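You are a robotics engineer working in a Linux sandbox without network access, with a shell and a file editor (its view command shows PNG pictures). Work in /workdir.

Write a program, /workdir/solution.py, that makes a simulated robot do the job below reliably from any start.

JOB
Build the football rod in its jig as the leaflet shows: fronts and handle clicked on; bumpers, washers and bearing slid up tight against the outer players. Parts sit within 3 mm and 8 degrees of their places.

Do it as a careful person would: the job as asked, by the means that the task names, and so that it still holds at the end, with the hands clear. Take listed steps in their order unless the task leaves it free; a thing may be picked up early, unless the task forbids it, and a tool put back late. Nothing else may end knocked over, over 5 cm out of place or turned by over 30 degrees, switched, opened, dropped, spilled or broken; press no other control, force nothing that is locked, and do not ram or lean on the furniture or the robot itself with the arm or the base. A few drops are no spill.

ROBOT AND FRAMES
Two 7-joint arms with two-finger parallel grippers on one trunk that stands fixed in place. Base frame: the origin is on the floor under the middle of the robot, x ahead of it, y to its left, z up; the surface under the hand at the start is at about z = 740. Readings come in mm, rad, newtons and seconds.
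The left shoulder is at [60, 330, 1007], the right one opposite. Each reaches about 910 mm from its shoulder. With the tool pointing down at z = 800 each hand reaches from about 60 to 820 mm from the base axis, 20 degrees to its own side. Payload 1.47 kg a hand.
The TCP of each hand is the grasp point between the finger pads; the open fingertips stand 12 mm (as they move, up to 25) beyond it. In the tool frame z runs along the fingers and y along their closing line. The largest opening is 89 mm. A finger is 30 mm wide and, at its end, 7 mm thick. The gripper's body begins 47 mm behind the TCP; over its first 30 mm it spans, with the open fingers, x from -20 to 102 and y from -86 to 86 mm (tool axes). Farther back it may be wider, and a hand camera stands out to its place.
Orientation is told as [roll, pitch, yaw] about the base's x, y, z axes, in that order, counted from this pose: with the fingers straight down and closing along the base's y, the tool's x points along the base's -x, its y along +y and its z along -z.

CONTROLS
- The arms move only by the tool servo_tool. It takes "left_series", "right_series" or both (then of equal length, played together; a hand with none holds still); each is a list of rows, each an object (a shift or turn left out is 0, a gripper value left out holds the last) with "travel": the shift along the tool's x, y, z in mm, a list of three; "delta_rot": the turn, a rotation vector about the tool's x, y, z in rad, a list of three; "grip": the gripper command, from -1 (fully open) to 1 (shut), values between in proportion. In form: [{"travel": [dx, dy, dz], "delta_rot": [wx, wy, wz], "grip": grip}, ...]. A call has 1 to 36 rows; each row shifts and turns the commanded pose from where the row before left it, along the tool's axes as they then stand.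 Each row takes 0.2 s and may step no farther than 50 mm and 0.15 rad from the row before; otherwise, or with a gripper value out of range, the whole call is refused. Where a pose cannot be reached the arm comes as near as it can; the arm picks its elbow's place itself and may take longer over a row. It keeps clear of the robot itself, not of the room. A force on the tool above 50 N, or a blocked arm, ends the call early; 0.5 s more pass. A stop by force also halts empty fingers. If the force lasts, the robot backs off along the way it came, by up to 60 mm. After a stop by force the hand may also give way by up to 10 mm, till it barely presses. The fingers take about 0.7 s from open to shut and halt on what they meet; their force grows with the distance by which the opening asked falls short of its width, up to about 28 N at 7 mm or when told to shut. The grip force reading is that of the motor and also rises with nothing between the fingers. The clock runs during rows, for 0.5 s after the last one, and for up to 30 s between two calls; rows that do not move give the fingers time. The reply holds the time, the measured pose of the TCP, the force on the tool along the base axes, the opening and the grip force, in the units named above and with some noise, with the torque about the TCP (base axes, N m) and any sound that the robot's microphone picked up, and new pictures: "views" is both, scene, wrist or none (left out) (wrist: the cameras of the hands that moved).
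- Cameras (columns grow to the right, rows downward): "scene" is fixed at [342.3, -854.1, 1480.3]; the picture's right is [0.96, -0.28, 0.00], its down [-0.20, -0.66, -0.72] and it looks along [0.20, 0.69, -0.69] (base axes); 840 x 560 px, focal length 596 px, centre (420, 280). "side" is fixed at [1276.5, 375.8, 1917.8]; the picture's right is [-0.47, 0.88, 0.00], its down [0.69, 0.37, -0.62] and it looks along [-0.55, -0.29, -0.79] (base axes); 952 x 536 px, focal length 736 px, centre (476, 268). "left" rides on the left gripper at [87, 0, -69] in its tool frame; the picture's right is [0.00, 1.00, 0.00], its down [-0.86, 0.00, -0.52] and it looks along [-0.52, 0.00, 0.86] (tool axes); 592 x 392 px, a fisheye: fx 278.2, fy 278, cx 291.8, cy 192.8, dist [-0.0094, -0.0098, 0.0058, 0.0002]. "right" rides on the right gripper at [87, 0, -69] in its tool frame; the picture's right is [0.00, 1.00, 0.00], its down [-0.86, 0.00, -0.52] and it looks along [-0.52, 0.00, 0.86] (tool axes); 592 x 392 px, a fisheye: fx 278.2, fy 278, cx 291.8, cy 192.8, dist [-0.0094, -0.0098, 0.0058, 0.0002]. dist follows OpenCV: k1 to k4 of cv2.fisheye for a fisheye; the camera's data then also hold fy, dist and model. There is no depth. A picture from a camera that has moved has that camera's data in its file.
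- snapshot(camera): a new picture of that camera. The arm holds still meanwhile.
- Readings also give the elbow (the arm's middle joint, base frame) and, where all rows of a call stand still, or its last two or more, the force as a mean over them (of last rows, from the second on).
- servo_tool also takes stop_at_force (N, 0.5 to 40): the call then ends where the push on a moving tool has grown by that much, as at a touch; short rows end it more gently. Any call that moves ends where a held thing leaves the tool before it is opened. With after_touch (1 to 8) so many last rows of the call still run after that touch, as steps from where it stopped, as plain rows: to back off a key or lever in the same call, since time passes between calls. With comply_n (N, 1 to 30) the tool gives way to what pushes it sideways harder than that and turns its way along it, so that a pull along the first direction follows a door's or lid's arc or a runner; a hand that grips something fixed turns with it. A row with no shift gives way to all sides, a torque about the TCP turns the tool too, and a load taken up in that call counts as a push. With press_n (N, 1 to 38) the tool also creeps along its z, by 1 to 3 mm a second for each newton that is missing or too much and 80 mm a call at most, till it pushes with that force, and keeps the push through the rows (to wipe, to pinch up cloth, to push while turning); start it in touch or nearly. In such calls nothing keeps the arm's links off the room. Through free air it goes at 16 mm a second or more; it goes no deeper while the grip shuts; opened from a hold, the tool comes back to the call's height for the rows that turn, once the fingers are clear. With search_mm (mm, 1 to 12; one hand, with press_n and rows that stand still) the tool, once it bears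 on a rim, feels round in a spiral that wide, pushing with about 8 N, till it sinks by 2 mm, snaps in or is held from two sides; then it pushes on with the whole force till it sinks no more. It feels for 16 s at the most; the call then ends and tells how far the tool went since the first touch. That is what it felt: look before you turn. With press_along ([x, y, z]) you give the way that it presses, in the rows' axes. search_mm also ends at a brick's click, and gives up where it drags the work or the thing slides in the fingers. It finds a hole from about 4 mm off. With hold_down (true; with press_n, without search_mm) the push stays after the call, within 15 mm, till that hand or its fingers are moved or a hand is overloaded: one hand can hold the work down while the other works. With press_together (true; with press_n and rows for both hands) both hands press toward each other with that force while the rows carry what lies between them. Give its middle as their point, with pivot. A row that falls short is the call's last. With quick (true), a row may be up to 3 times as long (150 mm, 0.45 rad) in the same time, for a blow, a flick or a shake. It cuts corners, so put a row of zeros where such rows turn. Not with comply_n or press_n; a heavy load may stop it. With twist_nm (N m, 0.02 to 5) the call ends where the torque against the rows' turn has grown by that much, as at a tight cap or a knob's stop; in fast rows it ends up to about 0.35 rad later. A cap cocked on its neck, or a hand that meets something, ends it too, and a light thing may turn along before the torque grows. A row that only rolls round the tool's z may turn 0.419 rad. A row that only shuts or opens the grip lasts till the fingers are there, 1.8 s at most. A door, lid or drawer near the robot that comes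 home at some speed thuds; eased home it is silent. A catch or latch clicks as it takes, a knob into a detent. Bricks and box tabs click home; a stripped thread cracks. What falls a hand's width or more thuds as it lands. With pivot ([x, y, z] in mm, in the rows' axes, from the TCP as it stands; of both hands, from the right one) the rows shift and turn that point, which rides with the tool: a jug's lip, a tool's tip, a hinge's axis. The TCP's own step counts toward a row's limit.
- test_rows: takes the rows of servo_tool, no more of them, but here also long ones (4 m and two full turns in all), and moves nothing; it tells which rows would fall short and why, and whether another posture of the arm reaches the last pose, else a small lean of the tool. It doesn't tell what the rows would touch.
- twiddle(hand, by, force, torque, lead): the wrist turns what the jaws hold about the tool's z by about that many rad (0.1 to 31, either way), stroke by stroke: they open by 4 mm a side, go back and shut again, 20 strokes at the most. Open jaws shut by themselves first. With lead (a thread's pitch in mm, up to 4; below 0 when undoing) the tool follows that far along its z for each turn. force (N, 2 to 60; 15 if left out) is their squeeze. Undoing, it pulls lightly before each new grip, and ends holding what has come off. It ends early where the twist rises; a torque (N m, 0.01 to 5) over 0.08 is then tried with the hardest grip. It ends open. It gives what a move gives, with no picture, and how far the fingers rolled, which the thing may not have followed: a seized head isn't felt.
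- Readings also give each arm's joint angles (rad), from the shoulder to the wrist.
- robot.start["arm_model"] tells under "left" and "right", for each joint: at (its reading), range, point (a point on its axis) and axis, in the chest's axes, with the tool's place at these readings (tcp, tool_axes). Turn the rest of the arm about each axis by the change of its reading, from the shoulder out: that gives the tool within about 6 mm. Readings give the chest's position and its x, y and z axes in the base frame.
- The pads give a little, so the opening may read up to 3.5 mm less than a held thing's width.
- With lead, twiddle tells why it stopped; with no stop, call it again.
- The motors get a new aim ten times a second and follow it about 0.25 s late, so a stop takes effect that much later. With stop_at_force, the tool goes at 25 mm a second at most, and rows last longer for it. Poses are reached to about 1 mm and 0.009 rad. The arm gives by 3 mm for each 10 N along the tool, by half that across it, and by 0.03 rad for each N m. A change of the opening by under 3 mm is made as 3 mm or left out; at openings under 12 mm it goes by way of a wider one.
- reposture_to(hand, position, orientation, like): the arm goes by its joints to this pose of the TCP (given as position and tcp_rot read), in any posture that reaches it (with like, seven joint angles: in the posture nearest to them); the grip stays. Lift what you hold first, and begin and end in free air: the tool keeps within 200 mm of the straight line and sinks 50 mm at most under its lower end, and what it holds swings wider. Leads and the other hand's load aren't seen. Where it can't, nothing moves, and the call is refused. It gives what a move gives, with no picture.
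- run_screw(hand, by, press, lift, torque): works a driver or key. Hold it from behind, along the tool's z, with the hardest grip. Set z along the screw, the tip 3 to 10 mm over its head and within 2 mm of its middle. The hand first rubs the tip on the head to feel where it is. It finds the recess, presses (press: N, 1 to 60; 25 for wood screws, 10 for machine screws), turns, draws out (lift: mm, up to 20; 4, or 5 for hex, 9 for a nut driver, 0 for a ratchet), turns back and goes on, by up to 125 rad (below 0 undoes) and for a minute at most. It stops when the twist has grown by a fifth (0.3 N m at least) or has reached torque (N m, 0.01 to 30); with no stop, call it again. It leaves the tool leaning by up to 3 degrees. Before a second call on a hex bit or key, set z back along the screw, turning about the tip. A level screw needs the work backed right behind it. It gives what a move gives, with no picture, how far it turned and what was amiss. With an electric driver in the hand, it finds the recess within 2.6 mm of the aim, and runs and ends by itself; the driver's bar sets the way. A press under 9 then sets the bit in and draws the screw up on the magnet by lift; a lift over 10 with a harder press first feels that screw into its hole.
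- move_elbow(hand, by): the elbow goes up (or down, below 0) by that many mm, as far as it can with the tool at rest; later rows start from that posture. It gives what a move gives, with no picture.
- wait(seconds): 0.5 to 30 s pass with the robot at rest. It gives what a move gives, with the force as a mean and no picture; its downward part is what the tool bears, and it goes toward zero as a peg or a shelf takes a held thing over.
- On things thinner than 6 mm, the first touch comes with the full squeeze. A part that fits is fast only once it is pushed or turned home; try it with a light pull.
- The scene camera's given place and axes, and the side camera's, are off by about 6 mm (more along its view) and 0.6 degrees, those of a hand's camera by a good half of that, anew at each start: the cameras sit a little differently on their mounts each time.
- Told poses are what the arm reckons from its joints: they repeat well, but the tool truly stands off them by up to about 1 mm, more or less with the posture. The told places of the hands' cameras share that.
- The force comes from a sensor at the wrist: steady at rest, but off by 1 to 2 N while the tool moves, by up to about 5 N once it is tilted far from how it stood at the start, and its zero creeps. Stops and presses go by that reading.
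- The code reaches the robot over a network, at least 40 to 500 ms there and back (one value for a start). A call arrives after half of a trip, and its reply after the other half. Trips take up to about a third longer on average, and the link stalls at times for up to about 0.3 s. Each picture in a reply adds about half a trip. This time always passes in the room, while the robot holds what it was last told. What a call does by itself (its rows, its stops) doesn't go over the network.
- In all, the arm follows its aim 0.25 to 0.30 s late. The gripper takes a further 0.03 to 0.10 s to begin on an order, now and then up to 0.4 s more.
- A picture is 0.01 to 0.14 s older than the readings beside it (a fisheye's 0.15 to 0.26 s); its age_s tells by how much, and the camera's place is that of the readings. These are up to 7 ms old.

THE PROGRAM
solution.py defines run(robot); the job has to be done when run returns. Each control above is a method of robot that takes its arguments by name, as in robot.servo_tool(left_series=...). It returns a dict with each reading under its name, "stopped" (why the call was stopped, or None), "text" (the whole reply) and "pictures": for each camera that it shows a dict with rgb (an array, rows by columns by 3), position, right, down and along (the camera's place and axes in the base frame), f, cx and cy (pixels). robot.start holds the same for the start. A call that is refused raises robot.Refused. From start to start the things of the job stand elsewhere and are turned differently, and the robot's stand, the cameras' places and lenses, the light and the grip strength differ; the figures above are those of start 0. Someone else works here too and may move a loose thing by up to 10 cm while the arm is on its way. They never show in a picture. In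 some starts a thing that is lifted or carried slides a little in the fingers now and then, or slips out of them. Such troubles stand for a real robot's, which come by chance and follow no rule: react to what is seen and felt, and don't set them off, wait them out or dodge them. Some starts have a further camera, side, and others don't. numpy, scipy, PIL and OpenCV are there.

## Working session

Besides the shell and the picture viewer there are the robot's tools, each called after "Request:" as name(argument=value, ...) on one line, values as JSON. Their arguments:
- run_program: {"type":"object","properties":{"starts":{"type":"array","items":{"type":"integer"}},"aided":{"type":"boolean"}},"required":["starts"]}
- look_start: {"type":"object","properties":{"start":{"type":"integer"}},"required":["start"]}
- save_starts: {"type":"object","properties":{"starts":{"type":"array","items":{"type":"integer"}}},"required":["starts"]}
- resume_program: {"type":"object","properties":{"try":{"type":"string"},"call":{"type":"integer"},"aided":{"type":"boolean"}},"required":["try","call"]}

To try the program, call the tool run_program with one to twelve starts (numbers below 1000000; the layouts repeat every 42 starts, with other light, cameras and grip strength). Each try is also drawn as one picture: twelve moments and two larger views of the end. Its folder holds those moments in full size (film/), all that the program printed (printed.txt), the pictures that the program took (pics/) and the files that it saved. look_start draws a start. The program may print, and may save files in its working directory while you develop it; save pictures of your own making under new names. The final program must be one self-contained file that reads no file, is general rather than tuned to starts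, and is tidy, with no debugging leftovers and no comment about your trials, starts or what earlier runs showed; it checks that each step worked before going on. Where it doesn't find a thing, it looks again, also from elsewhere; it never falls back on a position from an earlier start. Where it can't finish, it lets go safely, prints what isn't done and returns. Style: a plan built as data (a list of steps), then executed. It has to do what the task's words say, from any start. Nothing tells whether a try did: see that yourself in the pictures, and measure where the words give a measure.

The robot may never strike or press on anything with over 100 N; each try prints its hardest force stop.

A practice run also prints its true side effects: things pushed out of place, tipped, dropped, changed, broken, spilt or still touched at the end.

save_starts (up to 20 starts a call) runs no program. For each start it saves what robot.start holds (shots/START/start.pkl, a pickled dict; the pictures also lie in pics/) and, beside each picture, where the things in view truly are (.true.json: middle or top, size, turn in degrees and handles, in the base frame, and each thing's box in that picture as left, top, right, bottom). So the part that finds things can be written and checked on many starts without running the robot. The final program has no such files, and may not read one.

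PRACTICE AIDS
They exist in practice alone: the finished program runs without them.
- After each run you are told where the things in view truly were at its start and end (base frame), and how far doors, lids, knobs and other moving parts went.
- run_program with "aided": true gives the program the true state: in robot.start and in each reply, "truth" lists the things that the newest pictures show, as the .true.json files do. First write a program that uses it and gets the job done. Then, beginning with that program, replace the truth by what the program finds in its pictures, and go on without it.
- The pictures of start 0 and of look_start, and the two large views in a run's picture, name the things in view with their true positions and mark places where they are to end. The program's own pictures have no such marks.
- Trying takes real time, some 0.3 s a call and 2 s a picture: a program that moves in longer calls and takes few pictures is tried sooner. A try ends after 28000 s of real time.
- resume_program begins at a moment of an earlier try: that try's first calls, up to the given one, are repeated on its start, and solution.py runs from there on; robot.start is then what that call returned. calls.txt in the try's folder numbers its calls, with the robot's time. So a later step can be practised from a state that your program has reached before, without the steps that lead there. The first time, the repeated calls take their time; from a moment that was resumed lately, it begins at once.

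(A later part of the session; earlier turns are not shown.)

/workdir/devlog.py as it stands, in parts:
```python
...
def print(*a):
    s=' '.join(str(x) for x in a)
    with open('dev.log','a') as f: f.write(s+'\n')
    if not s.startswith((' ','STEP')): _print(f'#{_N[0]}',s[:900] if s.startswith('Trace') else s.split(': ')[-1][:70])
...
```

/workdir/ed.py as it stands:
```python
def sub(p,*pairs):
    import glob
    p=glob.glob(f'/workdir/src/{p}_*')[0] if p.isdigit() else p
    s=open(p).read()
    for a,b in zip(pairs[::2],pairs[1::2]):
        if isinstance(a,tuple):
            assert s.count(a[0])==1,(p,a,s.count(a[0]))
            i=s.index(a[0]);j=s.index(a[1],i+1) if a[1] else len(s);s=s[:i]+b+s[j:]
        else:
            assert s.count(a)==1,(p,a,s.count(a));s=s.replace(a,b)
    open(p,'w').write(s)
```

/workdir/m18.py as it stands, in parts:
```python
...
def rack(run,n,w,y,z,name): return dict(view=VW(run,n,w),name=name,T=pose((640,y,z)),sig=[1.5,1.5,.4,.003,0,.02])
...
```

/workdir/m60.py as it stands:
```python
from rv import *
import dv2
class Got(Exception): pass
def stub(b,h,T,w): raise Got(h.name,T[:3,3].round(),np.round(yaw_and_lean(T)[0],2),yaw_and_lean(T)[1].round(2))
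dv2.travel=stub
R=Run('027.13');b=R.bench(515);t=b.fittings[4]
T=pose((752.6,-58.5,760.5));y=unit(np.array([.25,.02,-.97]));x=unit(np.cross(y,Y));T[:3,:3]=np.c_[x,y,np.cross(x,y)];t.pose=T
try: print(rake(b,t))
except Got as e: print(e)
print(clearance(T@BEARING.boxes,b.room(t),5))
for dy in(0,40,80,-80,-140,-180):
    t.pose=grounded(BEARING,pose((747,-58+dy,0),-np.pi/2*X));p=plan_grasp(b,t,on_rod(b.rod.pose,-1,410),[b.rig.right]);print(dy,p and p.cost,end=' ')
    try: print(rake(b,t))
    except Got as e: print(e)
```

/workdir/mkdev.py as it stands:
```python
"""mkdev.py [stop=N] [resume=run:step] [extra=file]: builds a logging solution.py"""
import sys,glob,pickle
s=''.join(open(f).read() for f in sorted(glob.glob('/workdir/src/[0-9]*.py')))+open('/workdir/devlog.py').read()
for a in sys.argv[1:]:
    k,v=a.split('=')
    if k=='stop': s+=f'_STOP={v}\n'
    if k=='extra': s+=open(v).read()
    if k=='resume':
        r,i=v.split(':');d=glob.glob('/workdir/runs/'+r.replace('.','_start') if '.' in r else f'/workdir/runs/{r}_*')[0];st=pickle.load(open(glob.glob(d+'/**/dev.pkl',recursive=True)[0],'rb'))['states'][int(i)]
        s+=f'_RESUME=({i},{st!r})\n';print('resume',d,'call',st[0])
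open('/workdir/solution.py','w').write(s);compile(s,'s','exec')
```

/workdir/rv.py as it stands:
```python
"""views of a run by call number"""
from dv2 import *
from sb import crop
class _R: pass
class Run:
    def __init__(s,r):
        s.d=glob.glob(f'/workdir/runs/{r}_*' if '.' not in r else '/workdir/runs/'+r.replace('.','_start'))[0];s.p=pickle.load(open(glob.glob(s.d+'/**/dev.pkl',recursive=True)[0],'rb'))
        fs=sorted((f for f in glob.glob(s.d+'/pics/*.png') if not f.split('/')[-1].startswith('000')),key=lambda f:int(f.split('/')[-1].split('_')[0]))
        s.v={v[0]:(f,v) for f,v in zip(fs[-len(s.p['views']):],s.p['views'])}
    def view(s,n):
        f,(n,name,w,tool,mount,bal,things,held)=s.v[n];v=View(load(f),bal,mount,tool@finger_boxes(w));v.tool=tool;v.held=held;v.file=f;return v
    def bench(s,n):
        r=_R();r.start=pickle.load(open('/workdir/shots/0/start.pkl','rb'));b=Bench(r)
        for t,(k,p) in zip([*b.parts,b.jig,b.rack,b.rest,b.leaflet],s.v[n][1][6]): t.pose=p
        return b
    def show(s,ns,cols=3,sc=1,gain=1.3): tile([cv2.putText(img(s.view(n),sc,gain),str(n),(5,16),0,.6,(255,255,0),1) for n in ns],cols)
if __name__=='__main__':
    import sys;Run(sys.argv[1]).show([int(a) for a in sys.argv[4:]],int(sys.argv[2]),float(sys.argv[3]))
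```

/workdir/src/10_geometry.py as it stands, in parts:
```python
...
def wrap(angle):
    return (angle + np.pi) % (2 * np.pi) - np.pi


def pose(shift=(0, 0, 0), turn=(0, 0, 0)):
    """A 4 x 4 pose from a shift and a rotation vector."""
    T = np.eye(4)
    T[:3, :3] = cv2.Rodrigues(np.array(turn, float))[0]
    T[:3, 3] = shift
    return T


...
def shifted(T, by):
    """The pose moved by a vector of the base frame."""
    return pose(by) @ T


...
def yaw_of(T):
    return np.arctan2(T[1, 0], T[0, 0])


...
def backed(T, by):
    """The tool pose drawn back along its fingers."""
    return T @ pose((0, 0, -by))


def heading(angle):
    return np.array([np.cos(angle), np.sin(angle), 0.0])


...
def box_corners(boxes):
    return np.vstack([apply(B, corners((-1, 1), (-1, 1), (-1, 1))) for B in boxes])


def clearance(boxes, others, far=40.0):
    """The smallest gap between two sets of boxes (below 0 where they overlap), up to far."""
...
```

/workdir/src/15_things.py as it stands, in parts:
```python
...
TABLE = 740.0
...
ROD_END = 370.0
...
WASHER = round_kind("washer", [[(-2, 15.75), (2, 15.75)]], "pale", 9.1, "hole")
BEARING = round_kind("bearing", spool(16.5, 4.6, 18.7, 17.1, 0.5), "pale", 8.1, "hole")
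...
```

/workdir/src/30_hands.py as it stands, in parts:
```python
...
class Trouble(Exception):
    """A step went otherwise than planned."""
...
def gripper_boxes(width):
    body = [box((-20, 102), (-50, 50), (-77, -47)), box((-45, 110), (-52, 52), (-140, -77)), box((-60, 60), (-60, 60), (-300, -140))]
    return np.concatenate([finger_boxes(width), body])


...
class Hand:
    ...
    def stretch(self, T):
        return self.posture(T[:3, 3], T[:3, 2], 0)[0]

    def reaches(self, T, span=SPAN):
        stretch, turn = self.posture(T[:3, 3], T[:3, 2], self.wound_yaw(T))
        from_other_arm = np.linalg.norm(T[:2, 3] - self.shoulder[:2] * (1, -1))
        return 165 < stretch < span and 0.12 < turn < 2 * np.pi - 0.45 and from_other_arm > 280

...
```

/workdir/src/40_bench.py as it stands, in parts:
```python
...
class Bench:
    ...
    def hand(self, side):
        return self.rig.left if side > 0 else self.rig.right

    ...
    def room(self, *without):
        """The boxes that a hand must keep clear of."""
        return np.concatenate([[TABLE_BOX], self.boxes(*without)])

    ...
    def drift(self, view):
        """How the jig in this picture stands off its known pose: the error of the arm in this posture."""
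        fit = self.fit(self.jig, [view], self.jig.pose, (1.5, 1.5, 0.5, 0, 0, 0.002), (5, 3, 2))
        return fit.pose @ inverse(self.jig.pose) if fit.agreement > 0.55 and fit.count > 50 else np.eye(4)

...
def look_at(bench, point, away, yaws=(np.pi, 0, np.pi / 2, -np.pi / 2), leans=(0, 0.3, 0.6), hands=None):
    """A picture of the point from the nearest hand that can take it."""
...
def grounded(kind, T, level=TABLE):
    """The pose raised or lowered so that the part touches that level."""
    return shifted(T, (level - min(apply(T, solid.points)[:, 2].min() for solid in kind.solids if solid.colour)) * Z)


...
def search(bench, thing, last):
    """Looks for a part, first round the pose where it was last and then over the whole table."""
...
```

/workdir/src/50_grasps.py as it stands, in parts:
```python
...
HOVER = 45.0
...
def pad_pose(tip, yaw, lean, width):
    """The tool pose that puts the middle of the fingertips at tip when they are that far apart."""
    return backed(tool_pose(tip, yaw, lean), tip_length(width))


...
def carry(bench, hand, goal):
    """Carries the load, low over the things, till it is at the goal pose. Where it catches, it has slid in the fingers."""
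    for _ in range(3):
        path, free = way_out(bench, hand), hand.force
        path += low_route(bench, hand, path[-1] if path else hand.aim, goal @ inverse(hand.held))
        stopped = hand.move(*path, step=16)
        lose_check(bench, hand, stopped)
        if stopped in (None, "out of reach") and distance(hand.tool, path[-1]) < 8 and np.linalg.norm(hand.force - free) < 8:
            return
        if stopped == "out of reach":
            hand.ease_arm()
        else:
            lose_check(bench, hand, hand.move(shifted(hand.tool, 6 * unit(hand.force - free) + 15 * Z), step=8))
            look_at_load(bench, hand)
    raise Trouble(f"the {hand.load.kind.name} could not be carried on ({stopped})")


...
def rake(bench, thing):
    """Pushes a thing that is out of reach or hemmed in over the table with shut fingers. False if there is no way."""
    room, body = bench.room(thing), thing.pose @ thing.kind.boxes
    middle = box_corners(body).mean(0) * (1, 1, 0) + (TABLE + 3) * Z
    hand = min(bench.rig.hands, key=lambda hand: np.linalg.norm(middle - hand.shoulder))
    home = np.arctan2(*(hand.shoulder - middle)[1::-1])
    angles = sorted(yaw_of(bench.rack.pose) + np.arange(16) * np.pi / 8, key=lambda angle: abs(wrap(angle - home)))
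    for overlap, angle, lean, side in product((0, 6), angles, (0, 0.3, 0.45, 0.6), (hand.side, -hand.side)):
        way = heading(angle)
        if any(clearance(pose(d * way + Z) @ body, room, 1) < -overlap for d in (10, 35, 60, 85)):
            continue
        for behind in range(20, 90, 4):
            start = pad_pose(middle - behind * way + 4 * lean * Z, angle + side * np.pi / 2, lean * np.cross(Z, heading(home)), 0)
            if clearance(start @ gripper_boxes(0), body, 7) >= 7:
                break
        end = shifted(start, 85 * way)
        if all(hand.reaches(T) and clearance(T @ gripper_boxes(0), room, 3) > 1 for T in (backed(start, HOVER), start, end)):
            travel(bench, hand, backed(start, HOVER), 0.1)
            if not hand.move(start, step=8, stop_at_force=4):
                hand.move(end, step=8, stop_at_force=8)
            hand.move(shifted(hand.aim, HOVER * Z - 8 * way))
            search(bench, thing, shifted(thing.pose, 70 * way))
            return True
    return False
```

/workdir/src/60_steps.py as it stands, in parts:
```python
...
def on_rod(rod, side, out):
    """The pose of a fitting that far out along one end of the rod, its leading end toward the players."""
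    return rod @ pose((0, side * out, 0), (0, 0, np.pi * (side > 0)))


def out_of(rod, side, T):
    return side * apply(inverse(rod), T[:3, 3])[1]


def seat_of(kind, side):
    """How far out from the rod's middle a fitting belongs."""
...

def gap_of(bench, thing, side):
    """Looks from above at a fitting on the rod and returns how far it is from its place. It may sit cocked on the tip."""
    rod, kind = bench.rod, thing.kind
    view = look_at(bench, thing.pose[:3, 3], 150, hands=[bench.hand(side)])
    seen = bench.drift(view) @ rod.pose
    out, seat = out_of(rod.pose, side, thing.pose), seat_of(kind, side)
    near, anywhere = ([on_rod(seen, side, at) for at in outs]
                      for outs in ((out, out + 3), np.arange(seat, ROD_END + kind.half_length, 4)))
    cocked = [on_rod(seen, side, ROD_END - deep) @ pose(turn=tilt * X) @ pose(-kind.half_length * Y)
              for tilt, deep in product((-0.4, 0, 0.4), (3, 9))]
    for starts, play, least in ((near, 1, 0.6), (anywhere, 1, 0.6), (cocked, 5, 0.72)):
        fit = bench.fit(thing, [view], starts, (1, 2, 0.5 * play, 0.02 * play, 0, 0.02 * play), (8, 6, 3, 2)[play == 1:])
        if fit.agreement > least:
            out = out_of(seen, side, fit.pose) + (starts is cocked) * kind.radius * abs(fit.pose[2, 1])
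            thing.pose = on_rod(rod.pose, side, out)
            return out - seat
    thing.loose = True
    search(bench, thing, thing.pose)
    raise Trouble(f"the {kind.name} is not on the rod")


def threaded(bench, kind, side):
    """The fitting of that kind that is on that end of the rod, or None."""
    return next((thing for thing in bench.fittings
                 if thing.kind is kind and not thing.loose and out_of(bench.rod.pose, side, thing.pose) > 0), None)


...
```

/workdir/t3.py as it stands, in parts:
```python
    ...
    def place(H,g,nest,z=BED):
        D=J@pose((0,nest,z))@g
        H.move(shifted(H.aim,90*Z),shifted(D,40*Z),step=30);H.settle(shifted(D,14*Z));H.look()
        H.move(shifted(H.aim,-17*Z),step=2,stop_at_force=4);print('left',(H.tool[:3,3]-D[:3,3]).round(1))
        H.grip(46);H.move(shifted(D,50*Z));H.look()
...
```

```bash
cd /workdir && cat >> m60.py <<'E'
print(np.degrees([yaw_of(b.rack.pose),yaw_of(b.rest.pose)]))
for dy in (0,-80):
  t.pose=grounded(BEARING,pose((750,-58+dy,0),-np.pi/2*X));room=b.room(t);body=t.pose@BEARING.boxes;hand=b.rig.right
  middle=np.array([750,-58+dy,743.]);home=np.arctan2(*(hand.shoulder-middle)[1::-1])
  for angle in yaw_of(b.rack.pose)+np.array([1,-1])*np.pi/2:
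    way=heading(angle);print([round(clearance(pose(d*way+Z)@body,room,5),1) for d in(10,35,60,85)])
    for lean,side in product((0,.3,.45,.6),(1,-1)):
        for behind in range(20, 90, 4):
            start = pad_pose(middle - behind * way + 4 * lean * Z, angle + side * np.pi / 2, lean * np.cross(Z, heading(home)), 0)
            if clearance(start @ gripper_boxes(0), body, 7) >= 7: break
        print(' ',lean,side,behind,[(int(hand.stretch(T)),bool(hand.reaches(T)),round(float(clearance(T@gripper_boxes(0),room,3)),1)) for T in(backed(start,HOVER),start,shifted(start,85*way))])
E
python m60.py | tail -38
```

```text
-180 1.3661725536364024 ('right', array([ 791., -239.,  810.]), np.float64(1.6), array([ 0.04, -0.3 ,  0.  ]))
[ 1.71668277 -0.47700118]
[np.float64(1.1), np.float64(1.1), np.float64(1.1), np.float64(1.1)]
  0 1 40 [(655, False, 3.0), (653, False, 3.0), (682, False, 3.0)]
  0 -1 40 [(655, False, 3.0), (653, False, 3.0), (682, False, 3.0)]
  0.3 1 40 [(563, True, 3.0), (577, True, -0.7), (606, True, -0.7)]
  0.3 -1 40 [(563, True, 3.0), (577, True, -16.3), (606, True, -0.7)]
  0.45 1 40 [(523, True, 1.8), (545, True, -2.4), (574, True, -2.4)]
  0.45 -1 40 [(523, True, -2.1), (545, True, -24.5), (574, True, -2.4)]
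  0.6 1 36 [(491, True, -4.7), (520, True, -7.3), (549, True, -3.9)]
  0.6 -1 36 [(491, True, -22.4), (520, True, -32.2), (549, True, -18.8)]
[np.float64(0.7), np.float64(-0.2), np.float64(-1.2), np.float64(-2.0)]
  0 1 40 [(682, False, 3.0), (680, False, 3.0), (651, False, 3.0)]
  0 -1 40 [(682, False, 3.0), (680, False, 3.0), (651, False, 3.0)]
  0.3 1 44 [(592, True, 3.0), (605, True, -0.7), (576, True, -16.3)]
  0.3 -1 44 [(592, True, 3.0), (605, True, -0.7), (576, True, -0.7)]
  0.45 1 44 [(552, True, -0.2), (573, True, -2.7), (544, True, -24.4)]
  0.45 -1 44 [(552, True, 3.0), (573, True, -2.4), (544, True, -2.4)]
  0.6 1 48 [(520, True, -10.7), (549, True, -18.8), (520, True, -32.0)]
  0.6 -1 48 [(520, True, 3.0), (549, True, -3.9), (520, True, -7.3)]
[np.float64(0.8), np.float64(1.1), np.float64(1.1), np.float64(1.1)]
  0 1 40 [(633, True, 3.0), (631, True, 3.0), (652, False, 3.0)]
  0 -1 40 [(633, True, 3.0), (631, True, 3.0), (652, False, 3.0)]
  0.3 1 40 [(542, True, 3.0), (555, True, -0.6), (576, True, -0.6)]
  0.3 -1 40 [(542, True, 3.0), (555, True, -0.6), (576, True, -19.5)]
  0.45 1 40 [(502, True, 3.0), (523, True, -2.3), (544, True, -4.1)]
  0.45 -1 40 [(502, True, 2.7), (523, True, -7.4), (544, True, -25.2)]
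  0.6 1 40 [(468, True, 3.0), (498, True, -4.3), (518, True, -9.1)]
  0.6 -1 40 [(468, True, -10.3), (498, True, -18.3), (518, True, -34.6)]
[np.float64(0.2), np.float64(1.1), np.float64(1.1), np.float64(1.1)]
  0 1 40 [(653, False, 3.0), (650, False, 3.0), (630, True, 3.0)]
  0 -1 40 [(653, False, 3.0), (650, False, 3.0), (630, True, 3.0)]
  0.3 1 44 [(562, True, 3.0), (576, True, -19.5), (555, True, -0.6)]
  0.3 -1 44 [(562, True, 3.0), (576, True, -0.6), (555, True, -0.6)]
  0.45 1 44 [(522, True, -4.2), (544, True, -25.3), (523, True, -6.4)]
  0.45 -1 44 [(522, True, -0.2), (544, True, -4.1), (523, True, -2.3)]
  0.6 1 44 [(488, True, -25.0), (518, True, -34.6), (498, True, -18.3)]
  0.6 -1 44 [(488, True, -6.3), (518, True, -9.1), (498, True, -4.2)]
```

```bash
cd /workdir && cat > e4.py <<'E'
from ed import sub
sub('50', ("    room, body = bench.room(thing), thing.pose @ thing.kind.boxes\n    middle", "        end = shifted(start, 85 * way)"),
"""    room, body, fingers = bench.room(thing), thing.pose @ thing.kind.boxes, gripper_boxes(0)
    middle = box_corners(body).mean(0)
    hand = min(bench.rig.hands, key=lambda hand: np.linalg.norm(middle - hand.shoulder))
    home = np.arctan2(*(hand.shoulder - middle)[1::-1])
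    angles = sorted(yaw_of(bench.rack.pose) + np.arange(16) * np.pi / 8, key=lambda angle: abs(wrap(angle - home)))
    for overlap, angle, lean, side in product((0, 6), angles, (0, 0.15, 0.3, 0.6), (hand.side, -hand.side)):
        way = heading(angle)
        if any(clearance(pose(d * way + Z) @ body, room, 1) < -overlap for d in (10, 35, 60, 85)):
            continue
        start = pad_pose(middle, angle + side * np.pi / 2, lean * np.cross(Z, heading(home)), 0)
        start = shifted(start, (TABLE + 2.2 - box_corners(start @ fingers)[:, 2].min()) * Z)
        while clearance(start @ fingers, body, 7) < 7:
            start = shifted(start, -4 * way)
""", "clearance(T @ gripper_boxes(0), room, 3) > 1 for T in (backed(start, HOVER), start, end)","clearance(T @ fingers, room, 3) > 1 for T in (backed(start, HOVER), start, end)")
sub('60', ("def gap_of(", "def threaded("), '''def gap_of(bench, thing, side):
    """Looks from above at a fitting on the rod and returns how far it is from its place. It may sit cocked on the tip."""
    rod, kind = bench.rod, thing.kind
    out, seat = out_of(rod.pose, side, thing.pose), seat_of(kind, side)
    for yaws in ((np.pi, 0, np.pi / 2, -np.pi / 2), (side * np.pi / 2, 0, np.pi)):
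        view = look_at(bench, thing.pose[:3, 3], 150, yaws, hands=[bench.hand(side)])
        seen = bench.drift(view) @ rod.pose
        near, anywhere = ([on_rod(seen, side, at) for at in outs]
                          for outs in ((out, out + 3), np.arange(seat, ROD_END + kind.half_length, 4)))
        cocked = [on_rod(seen, side, ROD_END - deep) @ pose(turn=tilt * X) @ pose(-kind.half_length * Y)
                  for tilt, deep in product((-0.4, 0, 0.4), (3, 9))]
        for starts, play, least in ((near, 1, 0.6), (anywhere, 1, 0.6), (cocked, 5, 0.72), (near, 1, 0.6 if kind is WASHER else 0.48)):
            fit = bench.fit(thing, [view], starts, (1, 2, 0.5 * play, 0.02 * play, 0, 0.02 * play), (8, 6, 3, 2)[play == 1:])
            if fit.agreement > least:
                out = out_of(seen, side, fit.pose) + (starts is cocked) * kind.radius * abs(fit.pose[2, 1])
                thing.pose = on_rod(rod.pose, side, out)
                return out - seat
    thing.loose = True
    search(bench, thing, thing.pose)
    raise Trouble(f"the {kind.name} is not on the rod")


''',
"""    for _ in range(3):
        if gap_of(bench, thing, side) < 1.5:""","""    for allowed in (1.5, 1.8, 2.3):
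        if gap_of(bench, thing, side) < allowed:""")
E
python e4.py; time python m60.py | head -8; grep -n "def clearance" -A28 src/10_geometry.py
```

```text
('right', array([ 735., -106.,  813.]), np.float64(-3.11), array([ 0.11, -0.28,  0.  ]))
-0.3866533941050818
0 2.008426987779406 ('right', array([727., -22., 813.]), np.float64(-3.11), array([ 0.11, -0.28,  0.  ]))
40 1.7936961335537853 ('right', array([727.,  18., 813.]), np.float64(-3.11), array([ 0.12, -0.27,  0.  ]))
80 2.3499026821169533 ('left', array([730., -14., 813.]), np.float64(-3.11), array([-0.12, -0.27,  0.  ]))
-80 None ('right', array([ 736., -101.,  813.]), np.float64(-3.11), array([ 0.04, -0.14,  0.  ]))
-140 1.3907865392620442 ('right', array([ 781., -180.,  812.]), np.float64(1.99), array([ 0.03, -0.15,  0.  ]))
-180 1.3661725536364024 ('right', array([ 781., -238.,  812.]), np.float64(1.6), array([ 0.02, -0.15,  0.  ]))
161:def clearance(boxes, others, far=40.0):
162-    """The smallest gap between two sets of boxes (below 0 where they overlap), up to far."""
163-    apart = boxes[:, None, :3, 3] - others[None, :, :3, 3]
164-    spans = np.abs(boxes[:, None, :3, :3]).sum(-1) + np.abs(others[None, :, :3, :3]).sum(-1)
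165-    i, j = np.nonzero(np.all(np.abs(apart) < spans + far, axis=-1))
166-    if not len(i):
167-        return far
168-    a, b = boxes[i, :3, :3].swapaxes(1, 2), others[j, :3, :3].swapaxes(1, 2)
169-    axes = unit(np.concatenate([a, b, np.cross(a[:, :, None], b[:, None]).reshape(-1, 9, 3)], axis=1))
170-    gaps = np.abs(axes @ apart[i, j, :, None])[..., 0] - np.abs(axes @ np.concatenate([a, b], 1).swapaxes(1, 2)).sum(-1)
171-    return min(far, np.where(np.abs(axes).sum(-1) > 0.5, gaps, -np.inf).max(1).min())
real	0m1.851s
user	0m2.008s
sys	0m0.040s
```

```bash
cd /workdir && cat > e4.py <<'E'
from ed import sub
sub('70', """            with suppress(Trouble):
                put_aside""","""            with suppress(Exception):
                put_aside""", """        with suppress(Trouble):
            park""","""        with suppress(Exception):
            park""")
sub('60', """Sight = namedtuple("Sight", "view hole roll")


""","""Sight = namedtuple("Sight", "view hole roll")
""")
E
python e4.py; cat src/10_geometry.py; cat src/[0-9]*.py > tmp/all.py; python - <<'E'
import ast,re,collections
s=open('/workdir/tmp/all.py').read();t=ast.parse(s)
names=collections.Counter(re.findall(r'[A-Za-z_]\w*',s))
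defs=set()
for n in ast.walk(t):
    if isinstance(n,(ast.FunctionDef,ast.ClassDef)): defs.add(n.name)
    if isinstance(n,ast.Name) and isinstance(n.ctx,ast.Store): defs.add(n.id)
    if isinstance(n,ast.Attribute) and isinstance(n.ctx,ast.Store): defs.add(n.attr)
    if isinstance(n,ast.alias): defs.add(n.asname or n.name)
print('once:',[d for d in defs if names[d]<2])
for f in ast.walk(t):
    if isinstance(f,ast.FunctionDef):
        st={n.id for n in ast.walk(f) if isinstance(n,ast.Name) and isinstance(n.ctx,ast.Store)}|{a.arg for a in f.args.args}
        ld={n.id for n in ast.walk(f) if isinstance(n,ast.Name) and isinstance(n.ctx,ast.Load)}
        if st-ld-{'_','self'}: print(f.name,st-ld-{'_','self'})
L=[len(l) for l in s.split('\n')];print([(k,sum(x>k for x in L)) for k in(120,125,130,135,140)])
E
```

```text
"""Builds the three-man football rod in its jig."""
import time
from collections import namedtuple
from contextlib import suppress
from functools import lru_cache
from itertools import product

import cv2
import numpy as np
from scipy.sparse import csr_matrix
from scipy.sparse.csgraph import dijkstra
from scipy.spatial import ConvexHull
from scipy.spatial.transform import Rotation

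# ---------------------------------------------------------------- poses

X, Y, Z = np.eye(3)
TOOL_DOWN = np.diag([-1.0, 1.0, -1.0, 1.0])


def unit(v):
    return v / np.maximum(np.linalg.norm(v, axis=-1, keepdims=True), 1e-9)


def wrap(angle):
    return (angle + np.pi) % (2 * np.pi) - np.pi


def pose(shift=(0, 0, 0), turn=(0, 0, 0)):
    """A 4 x 4 pose from a shift and a rotation vector."""
    T = np.eye(4)
    T[:3, :3] = cv2.Rodrigues(np.array(turn, float))[0]
    T[:3, 3] = shift
    return T


def flat_pose(x, y, z, yaw):
    return pose((x, y, z), (0, 0, yaw))


def inverse(T):
    U = np.eye(4)
    U[:3, :3] = T[:3, :3].T
    U[:3, 3] = -T[:3, :3].T @ T[:3, 3]
    return U


def apply(T, points):
    return np.asarray(points, float) @ T[:3, :3].T + T[:3, 3]


def shifted(T, by):
    """The pose moved by a vector of the base frame."""
    return pose(by) @ T


def turn_of(T):
    return Rotation.from_matrix(T[:3, :3]).as_rotvec()


def yaw_of(T):
    return np.arctan2(T[1, 0], T[0, 0])


def distance(A, B):
    return np.linalg.norm(A[:3, 3] - B[:3, 3])


def angle_between(A, B):
    return np.linalg.norm(turn_of(inverse(A) @ B))


def backed(T, by):
    """The tool pose drawn back along its fingers."""
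    return T @ pose((0, 0, -by))


def heading(angle):
    return np.array([np.cos(angle), np.sin(angle), 0.0])


# ---------------------------------------------------------------- shapes

class Solid:
    """A convex piece of a thing. One without a colour only hides others."""

    def __init__(self, points, colour=None):
        hull = ConvexHull(points)
        self.colour = colour
        self.points = hull.points[hull.vertices]
        self.planes = np.unique(hull.equations.round(6), axis=0)
        ends, normals = [], []
        for face, others in enumerate(hull.neighbors):
            for corner, other in enumerate(others):
                pair = hull.equations[[face, other], :3]
                if other > face and pair[0] @ pair[1] < 0.99999:
                    ends.append(hull.points[np.delete(hull.simplices[face], corner)])
                    normals.append(pair)
        self.ends, self.normals = np.array(ends), np.array(normals)

    def outline(self, eye, spacing):
        """Points on the outline as seen from eye, with tangents and outward normals."""
        facing = np.einsum("eki,ei->ek", self.normals, eye - self.ends[:, 0]) > 0
        rim = facing[:, 0] != facing[:, 1]
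        a, b = self.ends[rim, 0], self.ends[rim, 1]
        sight = unit((a + b) / 2 - eye)
        length = np.linalg.norm(np.cross(b - a, sight), axis=1)
        total = np.cumsum(length)
        at = np.arange(spacing / 2, length.sum(), spacing)
        edge = np.searchsorted(total, at)
        points = b[edge] + (a - b)[edge] * ((total[edge] - at) / length[edge])[:, None]
        tangents = unit(b - a)[edge]
        normals = unit(np.cross(tangents, points - eye))
        normals *= np.sign(np.sum(normals * self.normals[rim].sum(1)[edge], 1))[:, None]
        return points, tangents, normals

    def entry(self, eye, points):
        """Where the rays from eye through the points enter (1 is at the point; inf is a miss)."""
        rate = (points - eye) @ self.planes[:, :3].T
        rate[np.abs(rate) < 1e-9] = 1e-9
        t = -(self.planes[:, :3] @ eye + self.planes[:, 3]) / rate
        enter = np.where(rate < 0, t, 0).max(1)
        leave = np.where(rate > 0, t, np.inf).min(1)
        return np.where(enter < leave, enter, np.inf)


def corners(xs, ys, zs):
    return np.array([(x, y, z) for x in xs for y in ys for z in zs], float)


def block(xs, ys, zs, colour=None):
    return Solid(corners(xs, ys, zs), colour)


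def pillow(xs, half_width, zs, radius, colour):
    """A block with rounded edges and corners."""
    angles = np.linspace(0, np.pi / 2, 4)
    cuts = [radius * (1 - np.array([np.cos(a) * np.cos(b), np.sin(a) * np.cos(b), np.sin(b)])) for a in angles for b in angles]
    return Solid(np.vstack([corners((xs[0] + x, xs[1] - x), (y - half_width, half_width - y), (zs[0] + z, zs[1] - z))
                            for x, y, z in cuts]), colour)


def lathe(profile, colour=None, sides=32):
    """A round piece about the y axis; the profile is (y, radius)."""
    a = np.arange(sides) * 2 * np.pi / sides
    return Solid(np.vstack([np.c_[r * np.cos(a), np.full(sides, y), r * np.sin(a)] for y, r in profile]), colour)


def box(xs, ys, zs):
    """A box as a matrix of half edges and middle, so that a pose can be multiplied onto it."""
    spans = np.array([xs, ys, zs], float)
    B = np.diag([*np.abs(np.diff(spans)[:, 0]) / 2, 1.0])
    B[:3, 3] = spans.mean(1)
    return B


def box_corners(boxes):
    return np.vstack([apply(B, corners((-1, 1), (-1, 1), (-1, 1))) for B in boxes])


def clearance(boxes, others, far=40.0):
    """The smallest gap between two sets of boxes (below 0 where they overlap), up to far."""
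    apart = boxes[:, None, :3, 3] - others[None, :, :3, 3]
    spans = np.abs(boxes[:, None, :3, :3]).sum(-1) + np.abs(others[None, :, :3, :3]).sum(-1)
    i, j = np.nonzero(np.all(np.abs(apart) < spans + far, axis=-1))
    if not len(i):
        return far
    a, b = boxes[i, :3, :3].swapaxes(1, 2), others[j, :3, :3].swapaxes(1, 2)
    axes = unit(np.concatenate([a, b, np.cross(a[:, :, None], b[:, None]).reshape(-1, 9, 3)], axis=1))
    gaps = np.abs(axes @ apart[i, j, :, None])[..., 0] - np.abs(axes @ np.concatenate([a, b], 1).swapaxes(1, 2)).sum(-1)
    return min(far, np.where(np.abs(axes).sum(-1) > 0.5, gaps, -np.inf).max(1).min())
once: []
[(120, 65), (125, 29), (130, 17), (135, 6), (140, 4)]
```

```bash
cd /workdir && python mkdev.py
```

```text
(no output)
```

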